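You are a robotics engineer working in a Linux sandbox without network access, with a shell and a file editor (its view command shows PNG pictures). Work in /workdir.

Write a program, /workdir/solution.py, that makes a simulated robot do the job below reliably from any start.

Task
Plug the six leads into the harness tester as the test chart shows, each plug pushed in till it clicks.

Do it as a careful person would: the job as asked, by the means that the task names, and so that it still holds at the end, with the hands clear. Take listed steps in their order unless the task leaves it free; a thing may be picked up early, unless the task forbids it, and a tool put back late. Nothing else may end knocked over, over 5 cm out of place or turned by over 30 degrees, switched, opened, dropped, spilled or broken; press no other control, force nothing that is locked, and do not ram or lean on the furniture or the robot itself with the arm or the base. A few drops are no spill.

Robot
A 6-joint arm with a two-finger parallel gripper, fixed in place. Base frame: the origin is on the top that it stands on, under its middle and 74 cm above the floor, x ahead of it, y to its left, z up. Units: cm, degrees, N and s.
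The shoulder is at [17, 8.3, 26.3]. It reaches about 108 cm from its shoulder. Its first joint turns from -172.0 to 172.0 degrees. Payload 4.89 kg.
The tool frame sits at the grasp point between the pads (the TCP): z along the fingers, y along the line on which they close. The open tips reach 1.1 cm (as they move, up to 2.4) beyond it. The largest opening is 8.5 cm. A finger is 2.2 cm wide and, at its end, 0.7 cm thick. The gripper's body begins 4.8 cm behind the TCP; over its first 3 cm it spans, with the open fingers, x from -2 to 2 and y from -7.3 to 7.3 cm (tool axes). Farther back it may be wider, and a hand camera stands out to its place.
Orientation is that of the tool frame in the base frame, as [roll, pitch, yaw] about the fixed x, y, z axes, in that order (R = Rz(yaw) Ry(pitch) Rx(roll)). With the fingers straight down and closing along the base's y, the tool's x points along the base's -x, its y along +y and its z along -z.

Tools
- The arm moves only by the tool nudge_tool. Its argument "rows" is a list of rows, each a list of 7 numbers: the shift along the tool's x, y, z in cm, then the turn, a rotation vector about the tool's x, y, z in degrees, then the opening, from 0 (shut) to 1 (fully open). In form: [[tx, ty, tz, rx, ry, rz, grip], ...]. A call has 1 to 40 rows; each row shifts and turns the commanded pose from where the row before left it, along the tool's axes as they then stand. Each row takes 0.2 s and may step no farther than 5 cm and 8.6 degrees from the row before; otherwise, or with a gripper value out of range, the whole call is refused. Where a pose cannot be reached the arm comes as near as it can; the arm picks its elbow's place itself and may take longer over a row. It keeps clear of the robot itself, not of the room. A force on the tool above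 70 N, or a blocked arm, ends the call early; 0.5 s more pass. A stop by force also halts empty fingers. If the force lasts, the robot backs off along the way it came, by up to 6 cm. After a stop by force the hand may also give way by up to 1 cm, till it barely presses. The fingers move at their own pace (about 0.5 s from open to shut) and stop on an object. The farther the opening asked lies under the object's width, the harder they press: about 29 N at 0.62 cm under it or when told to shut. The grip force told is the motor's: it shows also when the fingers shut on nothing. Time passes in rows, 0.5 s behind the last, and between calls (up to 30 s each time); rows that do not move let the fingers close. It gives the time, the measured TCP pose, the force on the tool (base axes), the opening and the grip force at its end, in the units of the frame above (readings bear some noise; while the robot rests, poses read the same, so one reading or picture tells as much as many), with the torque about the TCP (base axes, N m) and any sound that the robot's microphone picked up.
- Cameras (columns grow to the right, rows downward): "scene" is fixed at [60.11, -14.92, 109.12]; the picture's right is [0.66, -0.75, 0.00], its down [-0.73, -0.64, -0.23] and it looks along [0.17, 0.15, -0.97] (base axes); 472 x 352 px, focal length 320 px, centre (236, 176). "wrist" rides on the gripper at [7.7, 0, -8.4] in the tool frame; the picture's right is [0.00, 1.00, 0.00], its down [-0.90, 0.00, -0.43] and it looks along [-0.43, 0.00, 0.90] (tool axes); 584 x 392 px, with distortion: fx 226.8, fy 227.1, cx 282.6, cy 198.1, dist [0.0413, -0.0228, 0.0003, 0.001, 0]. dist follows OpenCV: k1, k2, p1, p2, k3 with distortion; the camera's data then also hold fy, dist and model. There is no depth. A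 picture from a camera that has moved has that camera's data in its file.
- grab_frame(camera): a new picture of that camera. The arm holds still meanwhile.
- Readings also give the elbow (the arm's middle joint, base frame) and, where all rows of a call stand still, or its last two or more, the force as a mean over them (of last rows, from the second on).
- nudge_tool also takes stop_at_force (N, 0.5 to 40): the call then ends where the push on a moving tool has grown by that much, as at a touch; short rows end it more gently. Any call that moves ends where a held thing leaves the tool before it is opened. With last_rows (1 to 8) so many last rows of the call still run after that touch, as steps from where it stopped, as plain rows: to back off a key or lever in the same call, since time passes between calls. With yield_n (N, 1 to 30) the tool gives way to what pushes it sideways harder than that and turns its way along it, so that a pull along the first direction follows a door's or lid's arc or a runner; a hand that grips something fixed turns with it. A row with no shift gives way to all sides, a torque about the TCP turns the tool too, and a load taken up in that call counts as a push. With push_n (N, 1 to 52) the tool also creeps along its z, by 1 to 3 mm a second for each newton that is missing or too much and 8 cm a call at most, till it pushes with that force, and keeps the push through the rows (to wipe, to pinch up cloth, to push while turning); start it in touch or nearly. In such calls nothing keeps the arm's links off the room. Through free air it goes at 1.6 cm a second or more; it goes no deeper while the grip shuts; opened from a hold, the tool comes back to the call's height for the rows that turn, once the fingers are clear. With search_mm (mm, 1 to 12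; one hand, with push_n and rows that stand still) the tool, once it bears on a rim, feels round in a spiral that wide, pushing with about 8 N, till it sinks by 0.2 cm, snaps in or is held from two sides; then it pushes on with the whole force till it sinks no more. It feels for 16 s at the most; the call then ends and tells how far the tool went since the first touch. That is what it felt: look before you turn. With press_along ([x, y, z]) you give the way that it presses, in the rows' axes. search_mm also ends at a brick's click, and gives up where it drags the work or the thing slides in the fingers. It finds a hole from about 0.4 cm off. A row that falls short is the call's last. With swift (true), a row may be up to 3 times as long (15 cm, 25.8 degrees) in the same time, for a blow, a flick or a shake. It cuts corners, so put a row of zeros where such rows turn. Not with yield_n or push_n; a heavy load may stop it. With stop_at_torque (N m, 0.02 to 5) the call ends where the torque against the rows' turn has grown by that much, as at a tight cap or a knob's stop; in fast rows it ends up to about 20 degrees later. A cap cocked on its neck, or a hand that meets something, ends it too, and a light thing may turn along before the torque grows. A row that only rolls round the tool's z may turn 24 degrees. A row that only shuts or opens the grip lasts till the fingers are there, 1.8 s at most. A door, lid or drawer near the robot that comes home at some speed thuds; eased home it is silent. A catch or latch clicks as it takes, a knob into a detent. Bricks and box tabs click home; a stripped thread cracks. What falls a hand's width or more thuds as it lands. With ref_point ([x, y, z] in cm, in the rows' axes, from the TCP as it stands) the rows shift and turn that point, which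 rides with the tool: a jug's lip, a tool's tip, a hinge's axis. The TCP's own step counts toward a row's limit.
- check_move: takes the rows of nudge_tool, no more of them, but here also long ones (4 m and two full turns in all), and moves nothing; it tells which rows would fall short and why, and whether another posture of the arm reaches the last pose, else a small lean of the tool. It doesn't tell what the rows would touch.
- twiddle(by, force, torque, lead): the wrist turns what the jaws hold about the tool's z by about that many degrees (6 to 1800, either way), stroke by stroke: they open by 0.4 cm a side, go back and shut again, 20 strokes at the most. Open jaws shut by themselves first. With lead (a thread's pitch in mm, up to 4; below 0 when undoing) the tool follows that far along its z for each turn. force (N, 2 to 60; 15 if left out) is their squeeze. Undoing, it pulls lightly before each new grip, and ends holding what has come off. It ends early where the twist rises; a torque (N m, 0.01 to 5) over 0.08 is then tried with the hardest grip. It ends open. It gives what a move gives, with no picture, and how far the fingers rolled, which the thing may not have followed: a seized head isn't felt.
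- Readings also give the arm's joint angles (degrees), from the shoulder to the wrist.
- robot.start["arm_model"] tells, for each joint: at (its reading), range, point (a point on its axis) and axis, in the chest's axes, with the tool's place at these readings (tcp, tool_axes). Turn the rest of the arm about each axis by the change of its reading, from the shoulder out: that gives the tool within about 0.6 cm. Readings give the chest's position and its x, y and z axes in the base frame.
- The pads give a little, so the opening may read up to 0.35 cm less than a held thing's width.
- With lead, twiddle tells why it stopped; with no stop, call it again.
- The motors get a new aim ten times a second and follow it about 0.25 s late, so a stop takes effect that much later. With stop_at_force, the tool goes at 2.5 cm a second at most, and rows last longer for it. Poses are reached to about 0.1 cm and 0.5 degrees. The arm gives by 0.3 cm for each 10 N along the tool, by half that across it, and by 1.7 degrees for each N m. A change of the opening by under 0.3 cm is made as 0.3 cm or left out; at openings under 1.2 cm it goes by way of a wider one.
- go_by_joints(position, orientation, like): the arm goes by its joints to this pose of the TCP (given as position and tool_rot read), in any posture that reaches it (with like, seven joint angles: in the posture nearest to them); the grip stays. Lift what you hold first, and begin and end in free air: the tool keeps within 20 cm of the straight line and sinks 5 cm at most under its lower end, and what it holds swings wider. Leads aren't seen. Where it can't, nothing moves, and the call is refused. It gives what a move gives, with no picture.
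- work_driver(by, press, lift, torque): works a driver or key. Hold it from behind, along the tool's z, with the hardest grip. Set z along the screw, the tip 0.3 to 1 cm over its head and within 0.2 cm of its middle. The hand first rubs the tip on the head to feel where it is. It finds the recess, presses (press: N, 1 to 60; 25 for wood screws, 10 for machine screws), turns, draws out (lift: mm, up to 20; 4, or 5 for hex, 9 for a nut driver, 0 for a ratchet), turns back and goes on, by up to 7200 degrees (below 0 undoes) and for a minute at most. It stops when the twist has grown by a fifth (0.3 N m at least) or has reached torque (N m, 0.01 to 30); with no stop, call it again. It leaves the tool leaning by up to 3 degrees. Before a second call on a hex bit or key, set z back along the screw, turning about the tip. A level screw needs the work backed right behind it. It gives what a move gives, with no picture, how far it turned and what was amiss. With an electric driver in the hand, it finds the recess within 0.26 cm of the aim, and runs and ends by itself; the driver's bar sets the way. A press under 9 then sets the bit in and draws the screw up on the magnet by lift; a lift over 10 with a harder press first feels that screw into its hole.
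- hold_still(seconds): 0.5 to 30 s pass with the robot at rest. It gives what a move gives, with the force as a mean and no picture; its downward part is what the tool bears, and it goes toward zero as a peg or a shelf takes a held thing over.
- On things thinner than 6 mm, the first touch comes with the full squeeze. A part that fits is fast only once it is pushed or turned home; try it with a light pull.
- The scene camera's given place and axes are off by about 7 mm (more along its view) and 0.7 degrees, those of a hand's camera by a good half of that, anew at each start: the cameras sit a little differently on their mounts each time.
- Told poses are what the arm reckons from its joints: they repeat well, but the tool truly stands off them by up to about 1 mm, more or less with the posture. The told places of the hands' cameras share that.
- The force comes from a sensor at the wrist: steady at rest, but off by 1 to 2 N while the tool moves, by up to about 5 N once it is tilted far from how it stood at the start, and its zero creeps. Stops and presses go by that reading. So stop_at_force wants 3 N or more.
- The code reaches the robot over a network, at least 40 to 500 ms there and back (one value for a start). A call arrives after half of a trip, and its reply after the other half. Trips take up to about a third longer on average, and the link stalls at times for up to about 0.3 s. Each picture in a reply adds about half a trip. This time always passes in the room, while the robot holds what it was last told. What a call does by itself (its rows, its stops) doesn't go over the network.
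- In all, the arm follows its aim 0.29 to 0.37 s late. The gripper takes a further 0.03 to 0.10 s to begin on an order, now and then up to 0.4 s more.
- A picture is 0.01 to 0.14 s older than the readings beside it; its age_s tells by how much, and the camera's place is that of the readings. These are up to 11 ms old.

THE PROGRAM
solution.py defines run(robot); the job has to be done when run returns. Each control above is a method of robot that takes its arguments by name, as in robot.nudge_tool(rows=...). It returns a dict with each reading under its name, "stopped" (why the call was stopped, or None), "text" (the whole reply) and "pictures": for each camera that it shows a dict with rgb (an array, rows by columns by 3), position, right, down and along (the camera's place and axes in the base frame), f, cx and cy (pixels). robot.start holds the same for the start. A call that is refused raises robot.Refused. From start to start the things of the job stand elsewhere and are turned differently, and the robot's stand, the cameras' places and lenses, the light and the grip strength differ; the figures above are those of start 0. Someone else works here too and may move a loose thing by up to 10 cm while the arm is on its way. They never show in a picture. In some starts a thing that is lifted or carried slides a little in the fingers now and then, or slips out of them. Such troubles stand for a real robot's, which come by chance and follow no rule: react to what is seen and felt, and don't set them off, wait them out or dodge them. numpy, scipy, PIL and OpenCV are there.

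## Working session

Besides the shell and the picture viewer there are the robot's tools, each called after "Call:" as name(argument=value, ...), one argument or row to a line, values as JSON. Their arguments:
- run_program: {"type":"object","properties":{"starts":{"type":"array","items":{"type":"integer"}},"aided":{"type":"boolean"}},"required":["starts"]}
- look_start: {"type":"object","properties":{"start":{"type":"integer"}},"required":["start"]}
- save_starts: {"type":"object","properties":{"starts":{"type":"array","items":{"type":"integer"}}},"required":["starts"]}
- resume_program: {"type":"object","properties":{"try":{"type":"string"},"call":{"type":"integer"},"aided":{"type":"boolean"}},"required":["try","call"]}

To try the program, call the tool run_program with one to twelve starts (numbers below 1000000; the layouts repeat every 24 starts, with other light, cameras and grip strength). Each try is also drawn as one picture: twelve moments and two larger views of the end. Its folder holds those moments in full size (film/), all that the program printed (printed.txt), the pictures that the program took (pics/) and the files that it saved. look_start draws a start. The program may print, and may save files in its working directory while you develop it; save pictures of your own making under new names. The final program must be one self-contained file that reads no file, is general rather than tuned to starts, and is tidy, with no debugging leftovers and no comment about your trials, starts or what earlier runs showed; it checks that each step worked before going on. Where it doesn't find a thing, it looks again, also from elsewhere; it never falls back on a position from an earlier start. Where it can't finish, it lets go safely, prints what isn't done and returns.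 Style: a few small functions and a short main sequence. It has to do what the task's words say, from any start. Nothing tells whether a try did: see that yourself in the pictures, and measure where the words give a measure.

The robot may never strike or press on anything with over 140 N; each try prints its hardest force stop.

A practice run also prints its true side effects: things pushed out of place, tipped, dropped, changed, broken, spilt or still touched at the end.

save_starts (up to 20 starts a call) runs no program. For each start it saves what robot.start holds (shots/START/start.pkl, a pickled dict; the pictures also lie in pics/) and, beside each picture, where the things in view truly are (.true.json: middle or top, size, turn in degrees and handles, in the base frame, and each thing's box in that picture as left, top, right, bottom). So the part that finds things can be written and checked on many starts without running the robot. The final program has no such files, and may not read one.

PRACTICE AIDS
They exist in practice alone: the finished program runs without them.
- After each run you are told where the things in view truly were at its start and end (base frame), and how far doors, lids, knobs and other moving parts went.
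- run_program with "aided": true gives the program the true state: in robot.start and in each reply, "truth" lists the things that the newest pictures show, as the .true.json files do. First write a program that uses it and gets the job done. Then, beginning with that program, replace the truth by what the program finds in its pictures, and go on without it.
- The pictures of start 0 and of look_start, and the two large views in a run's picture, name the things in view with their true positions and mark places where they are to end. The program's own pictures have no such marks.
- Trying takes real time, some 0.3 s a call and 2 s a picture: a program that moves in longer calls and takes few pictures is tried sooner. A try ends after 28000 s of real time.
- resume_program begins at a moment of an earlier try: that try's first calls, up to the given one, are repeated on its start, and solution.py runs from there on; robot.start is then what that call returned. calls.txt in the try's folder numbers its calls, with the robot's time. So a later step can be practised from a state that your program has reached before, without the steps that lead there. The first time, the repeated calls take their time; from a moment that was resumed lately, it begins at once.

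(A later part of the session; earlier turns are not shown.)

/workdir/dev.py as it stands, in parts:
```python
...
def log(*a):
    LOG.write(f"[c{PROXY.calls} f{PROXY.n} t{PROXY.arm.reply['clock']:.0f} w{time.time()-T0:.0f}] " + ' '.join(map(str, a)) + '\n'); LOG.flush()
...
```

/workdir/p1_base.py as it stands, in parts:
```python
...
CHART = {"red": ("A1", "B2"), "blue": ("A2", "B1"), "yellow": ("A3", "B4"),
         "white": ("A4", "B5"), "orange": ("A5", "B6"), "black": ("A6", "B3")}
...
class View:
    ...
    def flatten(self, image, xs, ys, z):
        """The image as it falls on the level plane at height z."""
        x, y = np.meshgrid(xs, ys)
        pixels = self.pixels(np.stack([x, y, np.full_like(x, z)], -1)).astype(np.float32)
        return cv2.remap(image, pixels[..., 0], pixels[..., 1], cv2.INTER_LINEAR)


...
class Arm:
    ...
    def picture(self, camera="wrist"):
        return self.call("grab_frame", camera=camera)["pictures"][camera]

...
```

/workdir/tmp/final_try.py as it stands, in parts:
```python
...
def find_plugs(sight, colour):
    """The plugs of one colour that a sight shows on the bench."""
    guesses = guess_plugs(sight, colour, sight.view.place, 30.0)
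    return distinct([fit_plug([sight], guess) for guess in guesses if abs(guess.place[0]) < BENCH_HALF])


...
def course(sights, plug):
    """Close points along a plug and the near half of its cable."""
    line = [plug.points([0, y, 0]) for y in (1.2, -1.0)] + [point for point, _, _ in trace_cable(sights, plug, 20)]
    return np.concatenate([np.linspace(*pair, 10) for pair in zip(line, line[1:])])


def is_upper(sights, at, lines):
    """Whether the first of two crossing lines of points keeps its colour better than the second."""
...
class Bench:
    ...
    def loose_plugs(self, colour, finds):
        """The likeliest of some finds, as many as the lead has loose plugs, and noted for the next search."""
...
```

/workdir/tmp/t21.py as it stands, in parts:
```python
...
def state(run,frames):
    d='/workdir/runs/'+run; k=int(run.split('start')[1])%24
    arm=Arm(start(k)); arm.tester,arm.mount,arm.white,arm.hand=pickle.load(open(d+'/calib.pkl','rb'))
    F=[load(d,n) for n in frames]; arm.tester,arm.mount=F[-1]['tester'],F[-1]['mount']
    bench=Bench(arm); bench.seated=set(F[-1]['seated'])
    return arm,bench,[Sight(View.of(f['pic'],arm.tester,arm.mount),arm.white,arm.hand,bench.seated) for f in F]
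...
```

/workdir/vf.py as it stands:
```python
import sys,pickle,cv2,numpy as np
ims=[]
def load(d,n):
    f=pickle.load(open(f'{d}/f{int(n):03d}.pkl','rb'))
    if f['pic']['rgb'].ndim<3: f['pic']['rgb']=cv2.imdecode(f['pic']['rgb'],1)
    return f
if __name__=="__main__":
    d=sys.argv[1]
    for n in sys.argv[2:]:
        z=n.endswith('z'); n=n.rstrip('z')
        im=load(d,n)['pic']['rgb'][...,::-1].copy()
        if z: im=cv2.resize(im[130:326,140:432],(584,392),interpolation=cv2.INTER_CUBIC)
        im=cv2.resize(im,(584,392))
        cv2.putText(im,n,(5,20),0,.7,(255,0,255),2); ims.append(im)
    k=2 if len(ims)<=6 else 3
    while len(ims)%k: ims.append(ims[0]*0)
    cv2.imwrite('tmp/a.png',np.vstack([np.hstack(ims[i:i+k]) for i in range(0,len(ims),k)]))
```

```bash
cd /workdir && cat p3_see.py
```

```text
# ---------------------------------------------------------------- finding plugs

@dataclass
class Plug:
    """A plug's middle and its (heading, roll, pitch); at zero it lies flat, nose toward the tester."""
    colour: str
    place: np.ndarray
    angles: np.ndarray
    match: float = 0.0

    @property
    def axes(self):
        return turn("ZYX", self.angles)

    def points(self, local):
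        return self.place + np.asarray(local) @ self.axes.T


def colour_masks(rgb, white):
    """Which pixels show the bench, a plug's pale nose, and each lead's colour."""
    rgb = cv2.GaussianBlur(np.float32(rgb * 200.0 / white), (0, 0), 0.6)
    hue, strength, value = np.moveaxis(cv2.cvtColor(rgb, cv2.COLOR_RGB2HSV), -1, 0)
    green = rgb[..., 1] - rgb[..., 0]
    teal = (hue > 120) & (hue < 192)
    green /= max(np.median(np.append(green[teal & (green > 25)], 55.0)), 35.0)
    vivid = (strength > 0.42) & (value > 28)
    return {"bench": teal & (green > 0.4) & (strength > 0.27),
            "nose": (strength < 0.27) & (value > 100),
            "white": (strength < 0.25) & (value > 68),
            "black": (green <= 0.4) & (value < 100) & (strength * value < 30) & (green > -0.25),
            "red": vivid & ((hue > 330) | (hue < 15)), "orange": vivid & (hue >= 15) & (hue < 37),
            "yellow": vivid & (hue >= 37) & (hue < 85), "blue": vivid & (hue > 198) & (hue < 250) & (strength * value > 30)}


def own_hand(pictures, white):
    """The pixels that the open hand covers: low in the picture, and never the bench."""
    free = np.any([colour_masks(p["rgb"], white)["bench"] for p in pictures], axis=0)
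    free[:len(free) // 2] = True
    hand = cv2.morphologyEx(np.uint8(~free), cv2.MORPH_OPEN, np.ones((5, 5)))
    return cv2.dilate(hand, np.ones((9, 9))) > 0


def cover(pixels, grid, bloom=0.0):
    """How far each point of a grid lies inside the hull of some pixels, from 0 to 1."""
    hull = pixels[cv2.convexHull(np.float32(pixels), returnPoints=False)[:, 0]]
    normals = (np.roll(hull, -1, 0) - hull)[:, ::-1] * [1, -1]
    normals /= np.linalg.norm(normals, axis=1, keepdims=True) + 1e-9
    outside = (normals @ grid.T - (hull * normals).sum(1)[:, None]).max(0)
    return np.clip(0.5 + (bloom - outside) / 2, 0, 1)


class Sight:
    """A view sorted by colour. What the hand, the tester and seated plugs cover is left out."""

    def __init__(self, view, white, hidden, seated=()):
        self.view = view
        pic = view.picture
        self.grid = np.stack(np.meshgrid(*map(np.arange, pic["rgb"].shape[1::-1])), -1).astype(float)
        lens = np.array([[pic["f"], 0, pic["cx"]], [0, pic["fy"], pic["cy"]], [0, 0, 1]])
        flat = cv2.undistortPoints(self.grid.reshape(-1, 1, 2), lens, np.array(pic["dist"])).reshape(self.grid.shape)
        rays = np.dstack([flat, np.ones(flat.shape[:2])]) @ view.axes.T
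        front = view.place[1] - view.place[2] * rays[..., 1] / np.minimum(rays[..., 2], -1e-3)
        shown = ~hidden & (front > BENCH_FRONT) & (front < 20) & ((flat ** 2).sum(-1) < 2.2)
        boxes = [((-CASE_HALF - 0.4, -0.15, -1), (CASE_HALF + 0.4, 25, CASE_TOP + 0.3))]
        boxes += [(socket_place(name) - [1.2, 2.9, 1.1], socket_place(name) + [1.2, 0, 1.1]) for name in seated]
        for box in boxes:
            ends = [(np.array(corner) - view.place) / (rays + 1e-9) for corner in box]
            shown &= np.minimum(*ends).max(-1).clip(0) >= np.maximum(*ends).min(-1)
        masks = colour_masks(pic["rgb"], white)
        masks.update({f"about {colour}": cv2.dilate(np.uint8(masks[colour]), np.ones((5, 5))) > 0 for colour in CHART},
                     shown=shown, clutter=~masks["bench"])
        self.masks = {name: cv2.GaussianBlur(np.float32(mask & shown), (0, 0), 0.7) for name, mask in masks.items()}

    def shows(self, name, points):
        """How much of a mask lies in line with each point."""
        pixels = self.view.pixels(points)
        return map_coordinates(self.masks[name], [pixels[..., 1], pixels[..., 0]], order=1)


class Patch:
    """The pixels of a sight around a plug, to compare poses of that plug with."""

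    def __init__(self, sight, plug):
        self.view = view = sight.view
        middle = view.pixels(plug.place)
        half = 3.2 * view.picture["f"] / max((plug.place - view.place) @ view.axes[:, 2], 4.0)
        (left, top), (right, bottom) = np.maximum([middle - half, middle + half], 0).astype(int)
        step = 1 + int(half > 45)
        window = np.s_[top:bottom:step, left:right:step]
        self.grid = sight.grid[window].reshape(-1, 2)
        self.body, self.nose, bench, shown = (sight.masks[name][window].ravel()
                                              for name in (plug.colour, "nose", "bench", "shown"))
        self.weight = np.maximum(np.minimum(self.body + self.nose + bench, 1), 0.25) * (shown > 0.9)
        self.pale = plug.colour == "white"

    def draw(self, plug, bloom):
        """How much the plug's body and its nose would cover each pixel."""
        body, boot, nose = (cover(self.view.pixels(plug.points(part)), self.grid, bloom) for part in (BODY, BOOT, NOSE))
        body = np.maximum(body, boot)
        if self.pale:
            return np.maximum(body, nose), self.nose
        if (self.view.place - plug.place) @ plug.axes[:, 1] > NOSE[0, 1]:
            return body * (1 - nose), nose
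        return body, nose * (1 - body)

    def misses(self, plug, bloom):
        body, nose = self.draw(plug, bloom)
        return np.r_[self.weight * (body - self.body), 0.7 * self.weight * (nose - self.nose)]

    def match(self, plug, bloom):
        """About 0.9 where a plug lies just so, and under 0.5 where none does."""
        body, nose = self.draw(plug, bloom)
        near = cover(self.view.pixels(plug.points(corners(((-1.3, 1.3), (-2.2, 2.7), (-0.8, 0.8))))), self.grid)
        wrong = near * (abs(body - self.body) + 1.5 * np.maximum(nose - self.nose, 0))
        return (self.weight * (body - wrong)).sum() / max(body.sum(), 30.0)


def fit_plug(sights, plug, free=("across", "along", "heading")):
    """Fit the named coordinates of a plug, and the pictures' bloom, to its outline in the sights."""
    patches = [Patch(sight, plug) for sight in sights]
    names = ("across", "along", "up", "heading", "roll", "pitch")
    spread = np.diag([1, 1, 1, 30, 30, 30.0])[[names.index(name) for name in free]]

    def moved(change):
        shift, swing = np.split(change[1:] @ spread, 2)
        return Plug(plug.colour, plug.points(shift), wrap(plug.angles + swing)), np.tanh(3 * change[0]) * ("up" in free)

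    def misses(change):
        return np.concatenate([patch.misses(*moved(change)) for patch in patches] + [3 * change])

    fitted, bloom = moved(least_squares(misses, np.zeros(len(free) + 1), xtol=3e-3, ftol=2e-4, max_nfev=20).x)
    fitted.match = np.mean([patch.match(fitted, bloom) for patch in patches])
    return fitted


@functools.lru_cache
def plug_stencils(heading):
    """Weights for a lead's colour and for pale pixels that add up to 1 over a plug lying with this heading."""
    grid = np.stack(np.meshgrid(*[np.arange(-24, 25) * CELL] * 2), -1) @ turn("z", heading)[:2, :2]
    x, y = abs(grid[..., 0]), grid[..., 1]
    body, nose = (x < 0.95) & (y > -1.2) & (y < 1.4), (x < 0.7) & (y > 1.5) & (y < 2.25)
    boot = (x < 0.3) & (y > -3.2) & (y < -1.2)
    bare = ((x > 0.6) & (x < 1.2) & (y > -2.8) & (y < -1.7)) | ((x < 0.7) & (y > 2.7) & (y < 3.3))
    own = 0.55 * body / body.sum() + 0.2 * boot / boot.sum() - 0.3 * bare / bare.sum()
    return np.float32(own), np.float32(0.25 * nose / nose.sum())


def guess_plugs(sight, colour, near, span):
    """Rough poses of up to four plugs within some span of a place."""
    xs, ys = np.array(near)[:2, None] + np.arange(-span - 3.6, span + 3.6, CELL)
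    own = sight.view.flatten(sight.masks[colour], xs, ys, 1.2)
    rows, columns = np.nonzero(cv2.GaussianBlur(own, (0, 0), 0.6 / CELL)[24:-24, 24:-24] > 0.5)
    if not len(rows):
        return []
    xs, ys = xs[columns.min():columns.max() + 49], ys[rows.min():rows.max() + 49]
    flats = [sight.view.flatten(sight.masks[name], xs, ys, 1.2) for name in (colour, "nose")]
    headings = np.arange(-180, 180, 15)
    scores = np.array([sum(cv2.matchTemplate(flat, stencil, cv2.TM_CCORR)
                           for flat, stencil in zip(flats, plug_stencils(heading))) for heading in headings])
    heading, y, x = np.meshgrid(headings, ys[24:-24], xs[24:-24], indexing="ij")
    guesses = []
    while len(guesses) < 4 and scores.max() > 0.5:
        at = np.unravel_index(scores.argmax(), scores.shape)
        guesses.append(Plug(colour, np.array([x[at], y[at], LYING_Z]), np.array([heading[at], 0.0, 0.0]), scores[at]))
        apart = np.hypot(x[0] - x[at], y[0] - y[at])
        scores[(apart < 1.4) & (abs(wrap(headings - heading[at])) < 100)[:, None, None]] = 0
        if guesses[-1].match > 0.85 and colour != "white":
            scores[:, apart < 1.4] = 0
    return guesses


def find_plugs(sight, colour):
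    """The plugs of one colour that a sight shows on the bench."""
    guesses = guess_plugs(sight, colour, sight.view.place, 30.0)
    return distinct([fit_plug([sight], guess) for guess in guesses if abs(guess.place[0]) < BENCH_HALF])


def measure_plug(sights, plug):
    """A plug from close sights: lying flat, or raised and leaning where that fits clearly better."""
    guesses = [(guess, sight.view.place) for sight in sights for guess in guess_plugs(sight, plug.colour, plug.place, 2.2)]
    flats = distinct([fit_plug(sights, guess) for guess in [plug] + [guess for guess, _ in guesses]])
    flats = sorted(flats, key=lambda flat: np.linalg.norm(flat.place - plug.place) - 3 * flat.match)[:1]
    if not flats or flats[0].match < 0.6:
        patches = [Patch(sight, plug) for sight in sights]
        lifted = [Plug(plug.colour, guess.place + rise * (eye - guess.place) / (eye[2] - LYING_Z), guess.angles)
                  for guess, eye in guesses for rise in np.arange(0, 4.1, 0.5)]
        start = max(lifted + flats, key=lambda guess: sum(patch.match(guess, 0) for patch in patches), default=plug)
    else:
        start = flats[0]
    leaning = fit_plug(sights, start, ("across", "along", "up", "heading", "roll", "pitch"))
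    leaning.angles[1] *= abs(leaning.angles[1]) > 15
    leaning.place[2] = max(leaning.place[2] - 0.1, LYING_Z)
    is_raised = leaning.place[2] > LYING_Z + 0.3 or leaning.angles[1] != 0 or not -4.5 < leaning.angles[2] < 9
    return leaning if not flats or is_raised and leaning.match > flats[0].match + 0.02 else flats[0]


def distinct(plugs):
    """The best of some finds that are not the same plug, the clearest first."""
    kept = []
    for plug in sorted(plugs, key=lambda plug: -plug.match):
        if plug.match > 0.4 and all(np.linalg.norm(plug.place - other.place) > 1.6 for other in kept):
            kept.append(plug)
    return kept


def socket_gap(sights, socket):
    """How far the rear edge of the plug in a socket lies behind that of a seated one, or None where it is empty."""
    gaps = np.arange(-0.85, 0.86, 0.03)
    top = [[(x, SEATED_Y + BODY[0, 1] - gap, 0.8) for x in np.linspace(-1.3, 1.3, 27)] for gap in gaps]
    seen = np.min([sight.shows(COLOUR_OF[socket], socket_place(socket) + top) for sight in sights], axis=0).mean(1)
    body = seen[:15].mean()
    return gaps[15:][np.argmax(np.r_[seen[15:-1], 0] < 0.7 * body)] if body > 0.4 else None


def socket_skew(sights, socket):
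    """How far the boot of the plug in a socket stands off the socket's axis."""
    boot = lattice(((-0.9, 0.9), (-3.9, -3.3), (0, 0)), (37, 5, 1))
    seen = sum(sight.shows(COLOUR_OF[socket], socket_place(socket) + boot) for sight in sights)
    return abs(seen @ boot[:, 0]) / max(seen.sum(), 1)


def trace_cable(sights, plug, length):
    """Points a centimetre apart on the cable behind a plug, each with its heading and how well it shows."""
    point = np.array([*plug.points([0, -2.2, 0])[:2], CABLE_Z])
    heading, bend, trail = plug.angles[0] + 180, 0.0, []
    for _ in range(length):
        bends = np.arange(-40.0, 41.0, 4.0)
        ways = np.radians(heading + bends[:, None] * np.linspace(1, 1.4, 8))
        ahead = point + np.cumsum(0.25 * np.stack([-np.sin(ways), np.cos(ways), 0 * ways], -1), axis=1)
        seen = sum(s.shows(plug.colour, ahead) + 0.3 * s.shows("clutter", ahead) for s in sights)
        seen /= 1.3 * np.maximum(sum(s.shows("shown", ahead) for s in sights), 1)
        best = np.argmax(gaussian_filter1d(seen.mean(1), 1.5) - 0.002 * abs(bends - 0.6 * bend))
        point, bend = ahead[best, 3], bends[best]
        heading += bend
        trail.append((point, heading, seen[best, 2:5].mean()))
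        if len(trail) > 4 and max(step[2] for step in trail[-5:]) < 0.35:
            break
    while trail and trail[-1][2] < 0.6:
        trail.pop()
    return trail


def clutter(sights, points, but=None):
    """The share of the points at which something may be, other than the lead of one colour."""
    bare = np.max([s.shows("bench", points) + (s.shows(f"about {but}", points) if but else 0) for s in sights], axis=0)
    return np.mean(np.max([s.shows("clutter", points) for s in sights], axis=0) * np.clip(1 - bare, 0, 1))


def course(sights, plug):
    """Close points along a plug and the near half of its cable."""
    line = [plug.points([0, y, 0]) for y in (1.2, -1.0)] + [point for point, _, _ in trace_cable(sights, plug, 20)]
    return np.concatenate([np.linspace(*pair, 10) for pair in zip(line, line[1:])])


def is_upper(sights, at, lines):
    """Whether the first of two crossing lines of points keeps its colour better than the second."""
    view = max(sights, key=lambda s: s.shows("shown", at[None])[0] / np.linalg.norm(at - s.view.place)).view
    image, usual, close = np.float32(view.picture["rgb"]), [], []
    for line in lines:
        pixels, apart = np.float32(view.pixels(line)), np.linalg.norm(line - at, axis=1)
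        tones = cv2.remap(image, pixels[None], None, cv2.INTER_LINEAR)[0]
        usual.append(np.median(tones[apart < 2.5], axis=0))
        close.append(tones[apart < 0.7] - usual[-1])
    return (close[0] @ (usual[1] - usual[0])).max() < (close[1] @ (usual[0] - usual[1])).max()


def crossings(sights, found):
    """The colours (upper, lower) at all crossings of the leads that some plugs belong to."""
    courses = [(plug.colour, course(sights, plug)) for plugs in found.values() for plug in plugs]
    pairs = set()
    for (one, line), (other, other_line) in itertools.combinations(courses, 2):
        apart = np.linalg.norm(line[:, None, :2] - other_line[:, :2], axis=2).min(1)
        while one != other and apart.min() < 0.12:
            at = line[apart.argmin()]
            pairs.add((one, other) if is_upper(sights, at, (line, other_line)) else (other, one))
            apart[np.linalg.norm(line - at, axis=1) < 1.5] = np.inf
    return pairs


def other_leads(sights, points, plug):
    """The share of the points at which all sights show the same lead, other than a plug's own; its nose does not count."""
    nose = np.max([cover(s.view.pixels(plug.points(NOSE)), s.view.pixels(points), 2.0) for s in sights], axis=0)
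    shows = [np.min([s.shows(other, points) for s in sights], axis=0) * (1 - nose * (other == "white"))
             for other in CHART if other != plug.colour]
    return np.max(shows, axis=0).mean()


def is_straddled(sight, plug):
    """Whether another lead runs along over a plug's rear. Shadows there come out black, so black has to run all along."""
    top = plug.points(lattice(((-0.8, 0.8), (-1.0, 0.6), (0.8, 0.8)), (17, 5, 1))).reshape(17, 5, 3)
    shares = {other: (sight.shows(other, top) * (1 - sight.shows(plug.colour, top))).mean(0) for other in CHART}
    return any(shares[other][:5 if other == "black" else 2].min() > 0.1 for other in CHART if other != plug.colour)


@functools.lru_cache
def cable_stencil(heading):
    """Weights for a lead's colour that add up to 1 over a piece of cable with this heading."""
    x, y = np.moveaxis(abs(np.stack(np.meshgrid(*[np.arange(-10, 11) * CELL] * 2), -1) @ turn("z", heading)[:2, :2]), -1, 0)
    line, flanks = (x < 0.16) & (y < 1.2), (x > 0.55) & (x < 0.85) & (y < 1.2)
    return np.float32(line / line.sum() - flanks / flanks.sum())


def cable_pieces(sights, colour):
    """Points about a centimetre apart at which the sights agree on a lead's cable, each with the cable's heading."""
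    xs, ys = np.arange(-BENCH_HALF, BENCH_HALF, CELL), np.arange(BENCH_FRONT, 3, CELL)
    finds = []
    for z in np.arange(CABLE_Z, SOCKET_Z, 0.7):
        own, shown = (sum(s.view.flatten(s.masks[name], xs, ys, z) for s in sights) for name in (colour, "shown"))
        for heading in range(0, 180, 12):
            scores = cv2.filter2D(own / np.maximum(shown, 2), -1, cable_stencil(heading)) - 0.03 * z
            finds += [(scores[row, column], xs[column], ys[row], z, heading) for row, column in np.argwhere(scores > 0.55)]
    finds, pieces = np.array(sorted(finds)).reshape(-1, 5), []
    while len(finds):
        pieces.append((finds[-1, 1:4], finds[-1, 4]))
        finds = finds[np.linalg.norm(finds[:, 1:3] - finds[-1, 1:3], axis=1) > 0.9]
    return pieces
```

```bash
cd /workdir && cat p1_base.py p2_tester.py
```

```text
"""Plug six leads into the harness tester as its test chart shows.

Lengths are in cm, angles in degrees. Work is planned in the tester's frame: its origin is on the
bench under the middle of the socket face, x runs from A1 to B6, y into the tester and z up.
"""
import contextlib
import functools
import itertools
import re
from dataclasses import dataclass, replace

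import cv2
import numpy as np
from scipy.ndimage import gaussian_filter1d, map_coordinates
from scipy.optimize import least_squares
from scipy.spatial.transform import Rotation

CHART = {"red": ("A1", "B2"), "blue": ("A2", "B1"), "yellow": ("A3", "B4"),
         "white": ("A4", "B5"), "orange": ("A5", "B6"), "black": ("A6", "B3")}
COLOUR_OF = {name: colour for colour, names in CHART.items() for name in names}

# The tester: its case, the two blue panels on its face and the sockets.
CASE_HALF, CASE_DEPTH, CASE_TOP = 28.0, 9.0, 10.3
PANEL_X, PANEL_Z = (1.3, 26.7), (2.46, 9.26)
SOCKET_FIRST, SOCKET_PITCH, SOCKET_Z = 3.5, 4.2, 4.65
BENCH_FRONT, BENCH_HALF = -32.0, 50.0

# A plug, from its middle: y points to the nose.
BODY = np.array(list(itertools.product((-0.96, 0.96), (-1.2, 1.4), (-0.8, 0.8))))
NOSE = np.array(list(itertools.product((-0.7, 0.7), (1.4, 2.25), (-0.5, 0.5))))
BOOT = np.array([(x * r, y, z * r) for y, r in ((-1.2, 0.4), (-2.6, 0.25)) for x in (-1, 1) for z in (-1, 1)])
NOSE_TIP = np.array([0.0, 2.25, 0.0])
PLUG_WIDTH, LYING_Z, SEATED_Y, CABLE_Z, CABLE_LENGTH = 1.9, 0.8, -1.42, 0.25, 39.0
CELL = 0.15

# The arm and its hand.
UPPER_ARM, FOREARM, SIDE_STEP, WRIST_STEP, HAND_LENGTH = 42.5, 39.2, 13.4, 10.0, 24.2
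BASE_ROOM, FOREARM_ROOM = 16.5, 10.0
FULL_OPEN, TIP, PAD_HALF = 8.5, 2.4, 1.1
CAMERA = np.array([7.7, 0.0, -8.4])
UP = np.array([0.0, 0.0, 1.0])

# Getting about: a height clear of all leads, a pose that every other is reached from, and places to look from.
SAFE_Z, APPROACH, CARRY_Z = 8.5, 6.5, 8.0
HUB = (np.array([0.0, -20.0, 14.0]), np.array([0.0, 0.0, 25.0]))
SURVEY = [(0, -19, 28), (-23, -19, 28), (23, -19, 28), (12, -27, 28), (-12, -27, 28), (-36, -10, 28), (36, -10, 28),
          (-12, -8, 22), (12, -8, 22)]

# The tilts of the hand, its (skew, roll) and the (front, lift) of its fingertips with which a plug may be held.
TILTS = (22, 32, 10, 40, 47)
TWISTS = ((0, 0), (-14, 0), (14, 0), (0, -18), (0, 18), (0, -32), (0, 32))
HOLDS = ((0.85, 0.2), (0.85, 0.5), (0.3, 0.2), (0.3, 0.5))

# The (tilt, front, opening) with which a plug may be taken by its front or by its nose alone.
FRONT_HOLDS = ((0, 2.0, 2.7), (22, 2.0, 2.7), (40, 2.0, 2.7), (0, 2.8, 2.6), (22, 2.8, 2.6), (0, 3.7, 2.1), (12, 3.7, 2.1))

# The opening with which the fingers fill a lead's bend, their tilt, and how far to the front its plugs may be drawn.
HOOK_OPENING, HOOK_TILT, PARKING_Y = 3.4, -12, -24.0

# Offsets (x, z, roll) at which a plug is aimed till it enters, and how far a seated plug may seem to stand out.
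AIMS = [(0, 0, 0), (0, 0.27, 0), (0, -0.25, 0), (0, 0, -4), (0, 0, 4), (-0.16, 0, 0), (0.16, 0, 0),
        (0, 0.55, 0), (0, -0.5, 0), (0, 0, -8), (0, 0, 8)]
FLUSH = 0.22
ROUNDS = 4


class Trouble(Exception):
    """A step did not work."""


# ---------------------------------------------------------------- geometry

def turn(axes, angles):
    return Rotation.from_euler(axes, angles, degrees=True).as_matrix()


def corners(box):
    return np.array(list(itertools.product(*box)))


def cost_of(option):
    return option[0]


def wrap(angle):
    return (angle + 180.0) % 360.0 - 180.0


FINGERS_DOWN = np.array([[0.0, 1.0, 0.0], [1.0, 0.0, 0.0], [0.0, 0.0, -1.0]])


def hand_axes(angles):
    """Tool axes for (heading, roll, tilt); at zero the fingers hang down, camera toward the tester."""
    return turn("ZYX", angles) @ FINGERS_DOWN


def hand_angles(axes, near):
    """The angles for some tool axes, the heading counted within half a turn of a given one."""
    heading, roll, tilt = Rotation.from_matrix(axes @ FINGERS_DOWN.T).as_euler("ZYX", degrees=True)
    return np.array([near + wrap(heading - near), roll, tilt])


def in_steps(path, step, swing):
    """A path of (place, angles) poses, filled in so that no pose lies more than a step and a swing from the next."""
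    poses = [np.array(path[0], float)]
    for goal in path[1:]:
        shift, change = goal - poses[-1]
        count = max(np.linalg.norm(shift) / step, abs(change).sum() / swing, 1)
        poses += list(np.linspace(poses[-1], goal, int(np.ceil(count)) + 1)[1:])
    return poses


def socket_place(name):
    number = int(name[1])
    side, steps = (-1, 6 - number) if name[0] == "A" else (1, number - 1)
    return np.array([side * (SOCKET_FIRST + SOCKET_PITCH * steps), 0.0, SOCKET_Z])


@dataclass
class View:
    """A picture with its camera's place and axes (right, down, along) in some frame."""
    picture: dict
    place: np.ndarray
    axes: np.ndarray

    @classmethod
    def of(cls, picture, tester=(0, 0, 0), mount=(0,) * 6):
        """The view in the frame of a tester at (x, y, yaw), with the camera mount's error taken out."""
        axes = np.column_stack([picture["right"], picture["down"], picture["along"]])
        place = picture["position"] + axes @ mount[:3] - [tester[0], tester[1], 0]
        back = turn("z", -tester[2])
        return cls(picture, back @ place, back @ axes @ Rotation.from_rotvec(mount[3:], degrees=True).as_matrix())

    def pixels(self, points):
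        pic = self.picture
        local = (points - self.place) @ self.axes
        x, y = np.moveaxis(local[..., :2] / np.maximum(local[..., 2:], 1e-3), -1, 0).clip(-3, 3)
        k1, k2, p1, p2, _ = pic.get("dist", np.zeros(5))
        r2 = np.minimum(x * x + y * y, 2.8)
        gain = 1 + k1 * r2 + k2 * r2 * r2
        return np.stack([pic["f"] * (x * gain + 2 * p1 * x * y + p2 * (r2 + 2 * x * x)) + pic["cx"],
                         pic.get("fy", pic["f"]) * (y * gain + p1 * (r2 + 2 * y * y) + 2 * p2 * x * y) + pic["cy"]], -1)

    def sees(self, points, border=6):
        pixels = self.pixels(points)
        size = np.array(self.picture["rgb"].shape[1::-1])
        return ((pixels > border) & (pixels < size - border)).all(-1)

    def flatten(self, image, xs, ys, z):
        """The image as it falls on the level plane at height z."""
        x, y = np.meshgrid(xs, ys)
        pixels = self.pixels(np.stack([x, y, np.full_like(x, z)], -1)).astype(np.float32)
        return cv2.remap(image, pixels[..., 0], pixels[..., 1], cv2.INTER_LINEAR)


# ---------------------------------------------------------------- the arm

class Arm:
    """Moves and pictures in the tester's frame."""

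    def __init__(self, robot):
        self.robot = robot
        self.reply = robot.start
        self.tester = np.zeros(3)
        self.mount = np.zeros(6)
        self.mount_sides = []
        self.white = np.full(3, 180.0)
        self.hand = None
        self.opening = FULL_OPEN
        self.sounds = []
        self.shoulder = np.add(robot.start["chest position"], robot.start["arm_model"]["point"][0])

    def pose(self):
        back, joints = turn("z", -self.tester[2]), self.reply["joint angles"]
        place = back @ (np.array(self.reply["position"]) - [*self.tester[:2], 0])
        return place, hand_angles(back @ turn("xyz", self.reply["tool_rot"]), joints[0] + 90 - joints[-1] - self.tester[2])

    def from_shoulder(self, points):
        """Points of the tester's frame as offsets from the shoulder, in the base's axes."""
        return points @ turn("z", self.tester[2]).T + [*self.tester[:2], 0] - self.shoulder

    def in_reach(self, place, angles, margin=0.25):
        """Whether the arm takes this pose in its working posture: not stretched or folded too far, and clear of the tester."""
        axes = turn("z", self.tester[2]) @ hand_axes(angles)
        wrist = self.from_shoulder(place) - HAND_LENGTH * axes[:, 2]
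        radius = np.hypot(*wrist[:2])
        if radius < 2 * SIDE_STEP:
            return False
        swing = np.arctan2(wrist[1], wrist[0]) - np.arcsin(SIDE_STEP / radius)
        side = np.array([-np.sin(swing), np.cos(swing), 0.0])
        link = np.cross(axes[:, 2], side)
        link /= np.linalg.norm(link)
        forearm_end = wrist - SIDE_STEP * side - WRIST_STEP * link
        housing = (forearm_end - 3 * side + self.shoulder - [*self.tester[:2], 0]) @ turn("z", self.tester[2])
        if np.linalg.norm(housing - housing.clip([-CASE_HALF, 0, 0], [CASE_HALF, 25, CASE_TOP])) < FOREARM_ROOM:
            return False
        span = np.linalg.norm(forearm_end)
        last_joint = np.degrees(np.arctan2(link @ axes[:, 1], -link @ axes[:, 0]))
        unwound = np.degrees(swing) + 90 - self.tester[2] - angles[0]
        return 17.5 < span < UPPER_ARM + FOREARM - margin and abs(unwound + wrap(last_joint - unwound)) < 171

    def rows(self, poses):
        """Rows that lead from each pose to the next."""
        rows = []
        for (start, start_angles), (end, end_angles) in zip(poses, poses[1:]):
            back = hand_axes(start_angles).T
            spin = Rotation.from_matrix(back @ hand_axes(end_angles)).as_rotvec(degrees=True)
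            rows.append([*(back @ (end - start)).tolist(), *spin.tolist(), self.opening / FULL_OPEN])
        return rows

    def call(self, control, **arguments):
        """Use one of the robot's controls, and note the clicks of plugs going in and coming out."""
        try:
            reply = getattr(self.robot, control)(**arguments)
        except self.robot.Refused as refusal:
            raise Trouble(f"a call was refused: {refusal}") from refusal
        self.sounds += re.findall("snap|pop", " ".join(re.findall("heard:.*", reply["text"])))
        return reply

    def can_follow(self, path):
        rows = self.rows(in_steps([self.pose(), *path], 8.0, 16.0))
        return "would fall short" not in self.call("check_move", rows=rows[:40])["text"]

    def move(self, *path, step=4.0, force=None):
        """Follow a path. With a force limit, say whether it got to the end; else it has to get there."""
        poses = in_steps([self.pose(), *path], step, 7.0)
        limit = {"stop_at_force": force} if force else {}
        for first in range(0, len(poses) - 1, 40):
            stretch = poses[first:first + 41]
            self.reply = self.call("nudge_tool", rows=self.rows(stretch), **limit)
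            off, askew = np.subtract(self.pose(), stretch[-1])
            arrived = np.linalg.norm(off) < 0.8 and abs(wrap(askew)).max() < 3
            if not force and not arrived:
                raise Trouble("the arm did not get to a pose")
            if self.reply["stopped"] or not arrived:
                return False
        return True

    def shift(self, offset, **options):
        place, angles = self.pose()
        return self.move((place + offset, angles), **options)

    def grip(self, opening):
        self.opening = opening
        self.reply = self.call("nudge_tool", rows=[[0, 0, 0, 0, 0, 0, opening / FULL_OPEN]])
        return self.reply["grip_width"]

    def picture(self, camera="wrist"):
        return self.call("grab_frame", camera=camera)["pictures"][camera]

    def look(self):
        return View.of(self.picture(), self.tester, self.mount)

    def centre_camera(self, aside):
        """What is midway between the fingers seems so far to the right: the camera is off by that, and so is the tester."""
        self.mount_sides.append(self.mount[0] - aside)
        change = np.median(self.mount_sides) - self.mount[0]
        self.mount[0] += change
        self.tester[:2] += change * turn("z", self.tester[2])[:2, 0]

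# ---------------------------------------------------------------- finding the tester

def tester_clues(picture, xs, ys):
    """Maps of where a picture shows the pale case top, the green bench and the blue panels, each at its height."""
    view, rgb = View.of(picture), picture["rgb"].astype(np.float32) + 8
    red, green, blue = np.moveaxis(rgb, -1, 0)
    pale = np.float32((rgb.min(2) > 0.72 * rgb.max(2)) & (green > 90))
    greens = np.float32((green > 1.35 * red) & (green > 1.05 * blue))
    panel = np.float32((blue > 1.25 * red) & (blue > 0.97 * green))
    layers = ((pale - greens - panel, CASE_TOP), (greens - pale, 0.0), (greens * (blue > 0.62 * green), 0.0), (panel, 4.0), (panel, 6.0))
    return np.array([view.flatten(image, xs, ys, z) for image, z in layers])


def spot_tester(pictures, middle, span, step, yaws):
    """The best (score, pose) about some middle for a case top over panels, with the bench before them."""
    xs, ys = np.array(middle)[:2, None] + np.arange(-span, span + 1, step)
    top, floor, mat, low, high = sum(tester_clues(picture, xs, ys) for picture in pictures)
    parts = ((top, 1.0, (0, CASE_HALF), (0, CASE_DEPTH)), (top, -0.3, (CASE_HALF + 1, CASE_HALF + 5), (0, CASE_DEPTH)),
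             (floor, 0.5, (0, CASE_HALF), (-8, -1)), (mat, 1.5, (0, 42), (-29, -1)), (low + high, 0.7, PANEL_X, (-0.6 * step, 0.6 * step)))
    grid = np.stack(np.meshgrid(*[np.arange(-52.0, 53.0, step)] * 2), -1)
    best = (-np.inf, None)
    for yaw in yaws:
        x, y = np.moveaxis(grid @ turn("z", yaw)[:2, :2], -1, 0)
        score = 0
        for image, weight, (x0, x1), (y0, y1) in parts:
            kernel = np.float32((abs(x) >= x0) & (abs(x) <= x1) & (y >= y0) & (y <= y1))
            score = score + weight * cv2.filter2D(image, -1, kernel / kernel.sum(), borderType=cv2.BORDER_CONSTANT)
        row, column = np.unravel_index(score.argmax(), score.shape)
        if score[row, column] > best[0]:
            best = (score[row, column], np.array([xs[column], ys[row], wrap(yaw)]))
    return best


def search_tester(pictures, near=None):
    """The score and the rough pose of the tester in the base frame, from all of some pictures."""
    if near is None:
        near = spot_tester(pictures, (0, 0), 140.0, 2.0, np.arange(-180.0, 180.0, 6.0))[1]
    return spot_tester(pictures, near, 56.0, 1.0, near[2] + np.arange(-8.0, 8.5))


def panel_outline():
    """Points on the outlines of the blue panels, and their outward normals."""
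    marks = []
    for side in (-1, 1):
        for x in np.linspace(PANEL_X[0] + 0.8, PANEL_X[1] - 0.8, 24):
            marks += [(side * x, 0, PANEL_Z[0], 0, 0, -1), (side * x, 0, PANEL_Z[1], 0, 0, 1)]
        for z in np.linspace(PANEL_Z[0] + 0.7, PANEL_Z[1] - 0.7, 10):
            marks += [(side * PANEL_X[0], 0, z, -side, 0, 0), (side * PANEL_X[1], 0, z, side, 0, 0)]
    return np.hsplit(np.array(marks, float), 2)


def panel_edges(view, reach):
    """Where the outline truly lies in a view: its points, their pixels and the edges' normals."""
    points, outward = panel_outline()
    pixels = view.pixels(points)
    normals = (view.pixels(points + 0.05 * np.cross(outward, [0, 1, 0])) - pixels)[:, ::-1] * [1, -1]
    normals /= np.linalg.norm(normals, axis=1, keepdims=True) + 1e-9
    scale = (normals * (view.pixels(points + 0.05 * outward) - pixels)).sum(1) / 0.05
    normals *= np.sign(scale)[:, None]
    steps = np.arange(-reach, reach + 0.01, 0.1)
    line = pixels[:, None] + steps[:, None] * normals[:, None]
    red = cv2.GaussianBlur(view.picture["rgb"][..., 0].astype(np.float32), (0, 0), 0.7 if reach < 5 else 1.5)
    rise = np.gradient(map_coordinates(red, [line[..., 1], line[..., 0]], order=3, mode="nearest"), 0.1, axis=1)
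    good = (rise.max(1) > 8) & (abs(scale) > 2.5) & view.sees(points, 8)
    return points[good], (pixels + steps[rise.argmax(1), None] * normals)[good], normals[good]


def fit_tester(arm, pictures):
    """Fit the tester's pose and the camera mount's error to the panel outlines; gives the share that fits."""
    guess = np.r_[arm.tester, arm.mount]
    for reach in (12, 8, 4, 2):
        edges = [panel_edges(View.of(p, guess[:3], guess[3:]), reach) for p in pictures]

        def misses(x):
            off = [((View.of(p, x[:3], x[3:]).pixels(points) - pixels) * normals).sum(1)
                   for p, (points, pixels, normals) in zip(pictures, edges)]
            return np.concatenate(off + [0.3 * x[3:]] * 25)

        fit = least_squares(misses, guess, loss="cauchy", f_scale=reach / 4)
        guess = fit.x
    arm.tester, arm.mount = guess[:3], guess[3:]
    off = fit.fun[:-6 * 25]
    return (abs(off) < 1).sum() / max(len(off), 60 * len(pictures))


def rough_tester(arm):
    """Look for the tester with both cameras; while it shows poorly, look on from higher up, turning the hand."""
    pictures = list(arm.robot.start["pictures"].values())
    place, angles = arm.pose()
    for swing in (0, -75, 75):
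        if search_tester(pictures)[0] > 5:
            break
        arm.move(([*place[:2], 48.0], arm.pose()[1]), ([*place[:2], 48.0], angles + [swing, 0, 0]))
        pictures.append(arm.picture())
    return search_tester(pictures)[1]


def calibrate(arm):
    """Measure the tester and the camera's mount from several views of the socket face."""
    arm.tester = rough_tester(arm)
    place, angles = arm.pose()
    arm.move(([np.clip(place[0], -15, 10), min(place[1], -18), place[2]], angles), ([0, -24, 22], (0, 0, 50)))
    pictures = [arm.picture()]
    arm.tester = search_tester(pictures, arm.tester)[1]
    if fit_tester(arm, pictures) < 0.5:
        raise Trouble("the tester's face was not recognised")
    top = np.array([[x, 2.0, CASE_TOP] for x in range(-24, 25)])
    columns, rows = View.of(pictures[0], arm.tester, arm.mount).pixels(top).round().astype(int).T
    arm.white = np.median(pictures[0]["rgb"][rows, columns], axis=0)
    for pose in (([-12, -13, 9], (-30, 0, 55)), ([-16, -12, 8], (0, 0, 25)), ([-2, -12, 8], (35, 0, 35)),
                 ([2, -13, 8], (0, 0, 65)), ([8, -12, 8], (-35, 0, 35)), ([18, -12, 8], (0, 0, 25))):
        if arm.in_reach(*pose) and arm.can_follow([pose]):
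            arm.move(pose)
            pictures.append(arm.picture())
            share = fit_tester(arm, pictures)
    if len(pictures) < 4 or share < 0.7:
        raise Trouble("the tester could not be measured")
    arm.hand = own_hand(pictures, arm.white)
    arm.move(HUB)
```

```bash
cd /workdir && cat tmp/t15.py tmp/flat.py tmp/t21.py tmp/lib.py; ls runs | tail -30
```

```text
exec(open('/workdir/tmp/lib.py').read())
sys.path.insert(0,'/workdir')
from vf import load
def log(*a):
    if a[0]=='ORDER': print(k,a[1])
ims=[]
for k in (range(24) if len(sys.argv)<2 else map(int,sys.argv[1:])):
    d=[d for d in sorted(glob.glob('/workdir/runs/03[0-7]_start*')) if int(d.split('start')[1])%24==k and glob.glob(d+'/f010.pkl') and not d.split('/')[-1].startswith(('032','034','035'))][-1]
    arm=Arm(start(k)); arm.tester,arm.mount,arm.white,arm.hand=pickle.load(open(d+'/calib.pkl','rb')); bench=Bench(arm)
    n=int([l for l in open(d+'/log.txt') if '] {' in l][0].split()[1][1:])
    sights=[Sight(View.of(load(d,str(i))['pic'],arm.tester,arm.mount),arm.white,arm.hand) for i in (n-2,n-1,n)]
    t0=time.time()
    found={c:bench.loose_plugs(c,sum((find_plugs(s,c) for s in sights),[]))[0] for c in CHART}
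    t1=time.time(); plan_leads(bench,found,sights)
# flattened montage of surveys: RUN:lastframe ...
exec(open('/workdir/tmp/t21.py').read())
ims=[]
for a in sys.argv[1:]:
    run,n=a.split(':'); n=int(n)
    arm,bench,sights=state(run,[str(i) for i in range(n-4,n+1)])
    xs,ys=np.arange(-28,42,0.12),np.arange(0,-36,-0.12)
    X,Y=np.meshgrid(xs,ys)
    w=np.array([s.view.flatten(np.float32(~arm.hand),xs,ys,0.3)/np.hypot(np.hypot(X-s.view.place[0],Y-s.view.place[1]),20) for s in sights]).argmax(0)
    rgb=np.choose(w[...,None],[s.view.flatten(s.view.picture['rgb'],xs,ys,0.3) for s in sights]).copy()
    cv2.putText(rgb,a,(5,25),0,.7,(255,0,255),2)
    ims.append(rgb)
while len(ims)%3: ims.append(ims[0]*0)
cv2.imwrite('/workdir/tmp/a.png',np.vstack([np.hstack(ims[i:i+3]) for i in range(0,len(ims),3)])[...,::-1])
exec(open('/workdir/tmp/lib.py').read())
sys.path.insert(0,'/workdir')
from vf import load
def state(run,frames):
    d='/workdir/runs/'+run; k=int(run.split('start')[1])%24
    arm=Arm(start(k)); arm.tester,arm.mount,arm.white,arm.hand=pickle.load(open(d+'/calib.pkl','rb'))
    F=[load(d,n) for n in frames]; arm.tester,arm.mount=F[-1]['tester'],F[-1]['mount']
    bench=Bench(arm); bench.seated=set(F[-1]['seated'])
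    return arm,bench,[Sight(View.of(f['pic'],arm.tester,arm.mount),arm.white,arm.hand,bench.seated) for f in F]
def P(c,x,y,h,z=0.8): return Plug(c,np.array([x,y,z],float),np.array([h,0,0.]))
import sys,pickle,glob,time,numpy as np
exec(''.join(open(f'/workdir/{f}.py').read() for f in ('p1_base','p2_tester','p3_see','p4_bench','p5_handle')))
np.set_printoptions(suppress=True,linewidth=200)
def log(*a): pass
class R: pass
TESTERS=pickle.load(open('/workdir/tmp/testers.pkl','rb'))
SHOTS=sorted(int(d.split('/')[-1]) for d in glob.glob('/workdir/shots/*'))
def start(n):
    r=R(); r.start=pickle.load(open(f'/workdir/shots/{n}/start.pkl','rb')); return r
050_start363
050_start365
050_start366
050_start369
050_start372
050_start374
050_start378
050_start379
050_start380
050_start381
050_start382
051_start384
051_start385
051_start388
051_start392
051_start393
051_start394
051_start395
051_start396
051_start397
051_start399
051_start401
051_start407
052_start0
052_start10
052_start11
052_start15
052_start2
052_start7
052_start8
```

```bash
cd /workdir && cat > tmp/t26.py <<'EOF'
exec(open('/workdir/tmp/t21.py').read())
ims=[]
for k in map(int,sys.argv[1:]):
    d=[d for d in sorted(glob.glob('/workdir/runs/05[01]_start*')+glob.glob('/workdir/runs/04[6-9]_start*')) if int(d.split('start')[1])%24==k and glob.glob(d+'/f013.pkl')][-1]
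    n=int([l for l in open(d+'/log.txt') if '] {' in l][0].split()[1][1:])
    arm,bench,sights=state(d.split('/')[-1],[str(i) for i in range(n-4,n+1)])
    found={c:bench.loose_plugs(c,sum((find_plugs(s,c) for s in sights),[]))[0] for c in CHART}
    xs,ys=np.arange(-30,42,0.11),np.arange(0,-36,-0.11)
    X,Y=np.meshgrid(xs,ys)
    w=np.array([s.view.flatten(np.float32(~arm.hand),xs,ys,0.3)/np.hypot(np.hypot(X-s.view.place[0],Y-s.view.place[1]),20) for s in sights]).argmax(0)
    rgb=np.choose(w[...,None],[s.view.flatten(s.view.picture['rgb'],xs,ys,0.3) for s in sights]).copy()
    cv2.putText(rgb,f'L{k}',(5,25),0,.7,(255,0,255),2)
    courses=[(p,course(sights,p)) for ps in found.values() for p in ps]
    out=[]
    for (one,line),(other,ol) in itertools.combinations(courses,2):
        D=np.linalg.norm(line[:,None,:2]-ol[:,:2],axis=2); apart=D.min(1)
        while one.colour!=other.colour and apart.min()<0.12:
            i=apart.argmin(); at=line[i]; j=D[i].argmin()
            up=is_upper(sights,at,(line,ol))
            a,b=(f'{one.colour}{one.place[0]:.0f}@{i/10:.0f}',f'{other.colour}{other.place[0]:.0f}@{j/10:.0f}')[::1 if up else -1]
            out.append(f'{a}>{b}')
            cv2.circle(rgb,(int((at[0]+30)/0.11),int(-at[1]/0.11)),9,(255,0,255),1)
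            apart[np.linalg.norm(line-at,axis=1)<1.5]=np.inf
    print(k,d.split('/')[-1],n,out)
    ims.append(rgb)
while len(ims)%3: ims.append(ims[0]*0)
cv2.imwrite('/workdir/tmp/a.png',np.vstack([np.hstack(ims[i:i+3]) for i in range(0,len(ims),3)])[...,::-1])
EOF
python tmp/t26.py 0 2 4 7 8 9 10 11 15 17 12 13
```

```text
0 051_start384 12 ['red4@18>black14@17', 'black14@2>red8@10']
2 050_start362 12 ['black23@21>yellow19@5', 'orange-1@11>white-13@10', 'white-13@4>orange-6@8', 'white-18@13>orange-1@18', 'white-18@7>orange-6@14']
4 051_start388 12 ['black17@19>red2@9', 'red7@2>black12@14', 'red7@0>black12@8', 'black17@12>red7@8']
7 048_start367 12 ['yellow33@11>black18@12', 'yellow33@4>black22@10', 'black18@6>yellow28@8', 'yellow28@3>black22@5']
8 051_start392 12 ['black18@9>red12@11', 'red6@17>black18@17', 'white-14@8>orange-2@20', 'white-14@2>orange-7@16']
9 051_start393 12 ['black14@12>red7@10', 'orange2@16>red2@5']
10 051_start394 12 ['red7@18>orange-6@9', 'orange-4@5>red7@13', 'orange-6@2>red2@13', 'orange-4@0>red2@10']
11 051_start395 12 ['black20@5>yellow27@6', 'yellow27@14>black14@10', 'yellow33@11>black20@14']
15 051_start399 12 ['yellow29@8>black20@12', 'black15@16>yellow29@15']
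17 051_start401 12 ['yellow25@6>black18@16']
12 051_start396 12 ['red10@20>orange0@12', 'red10@13>black4@5']
13 051_start397 12 ['black14@21>red8@12', 'red2@12>orange-3@18', 'black8@21>orange2@20', 'black8@8>orange2@8']
```

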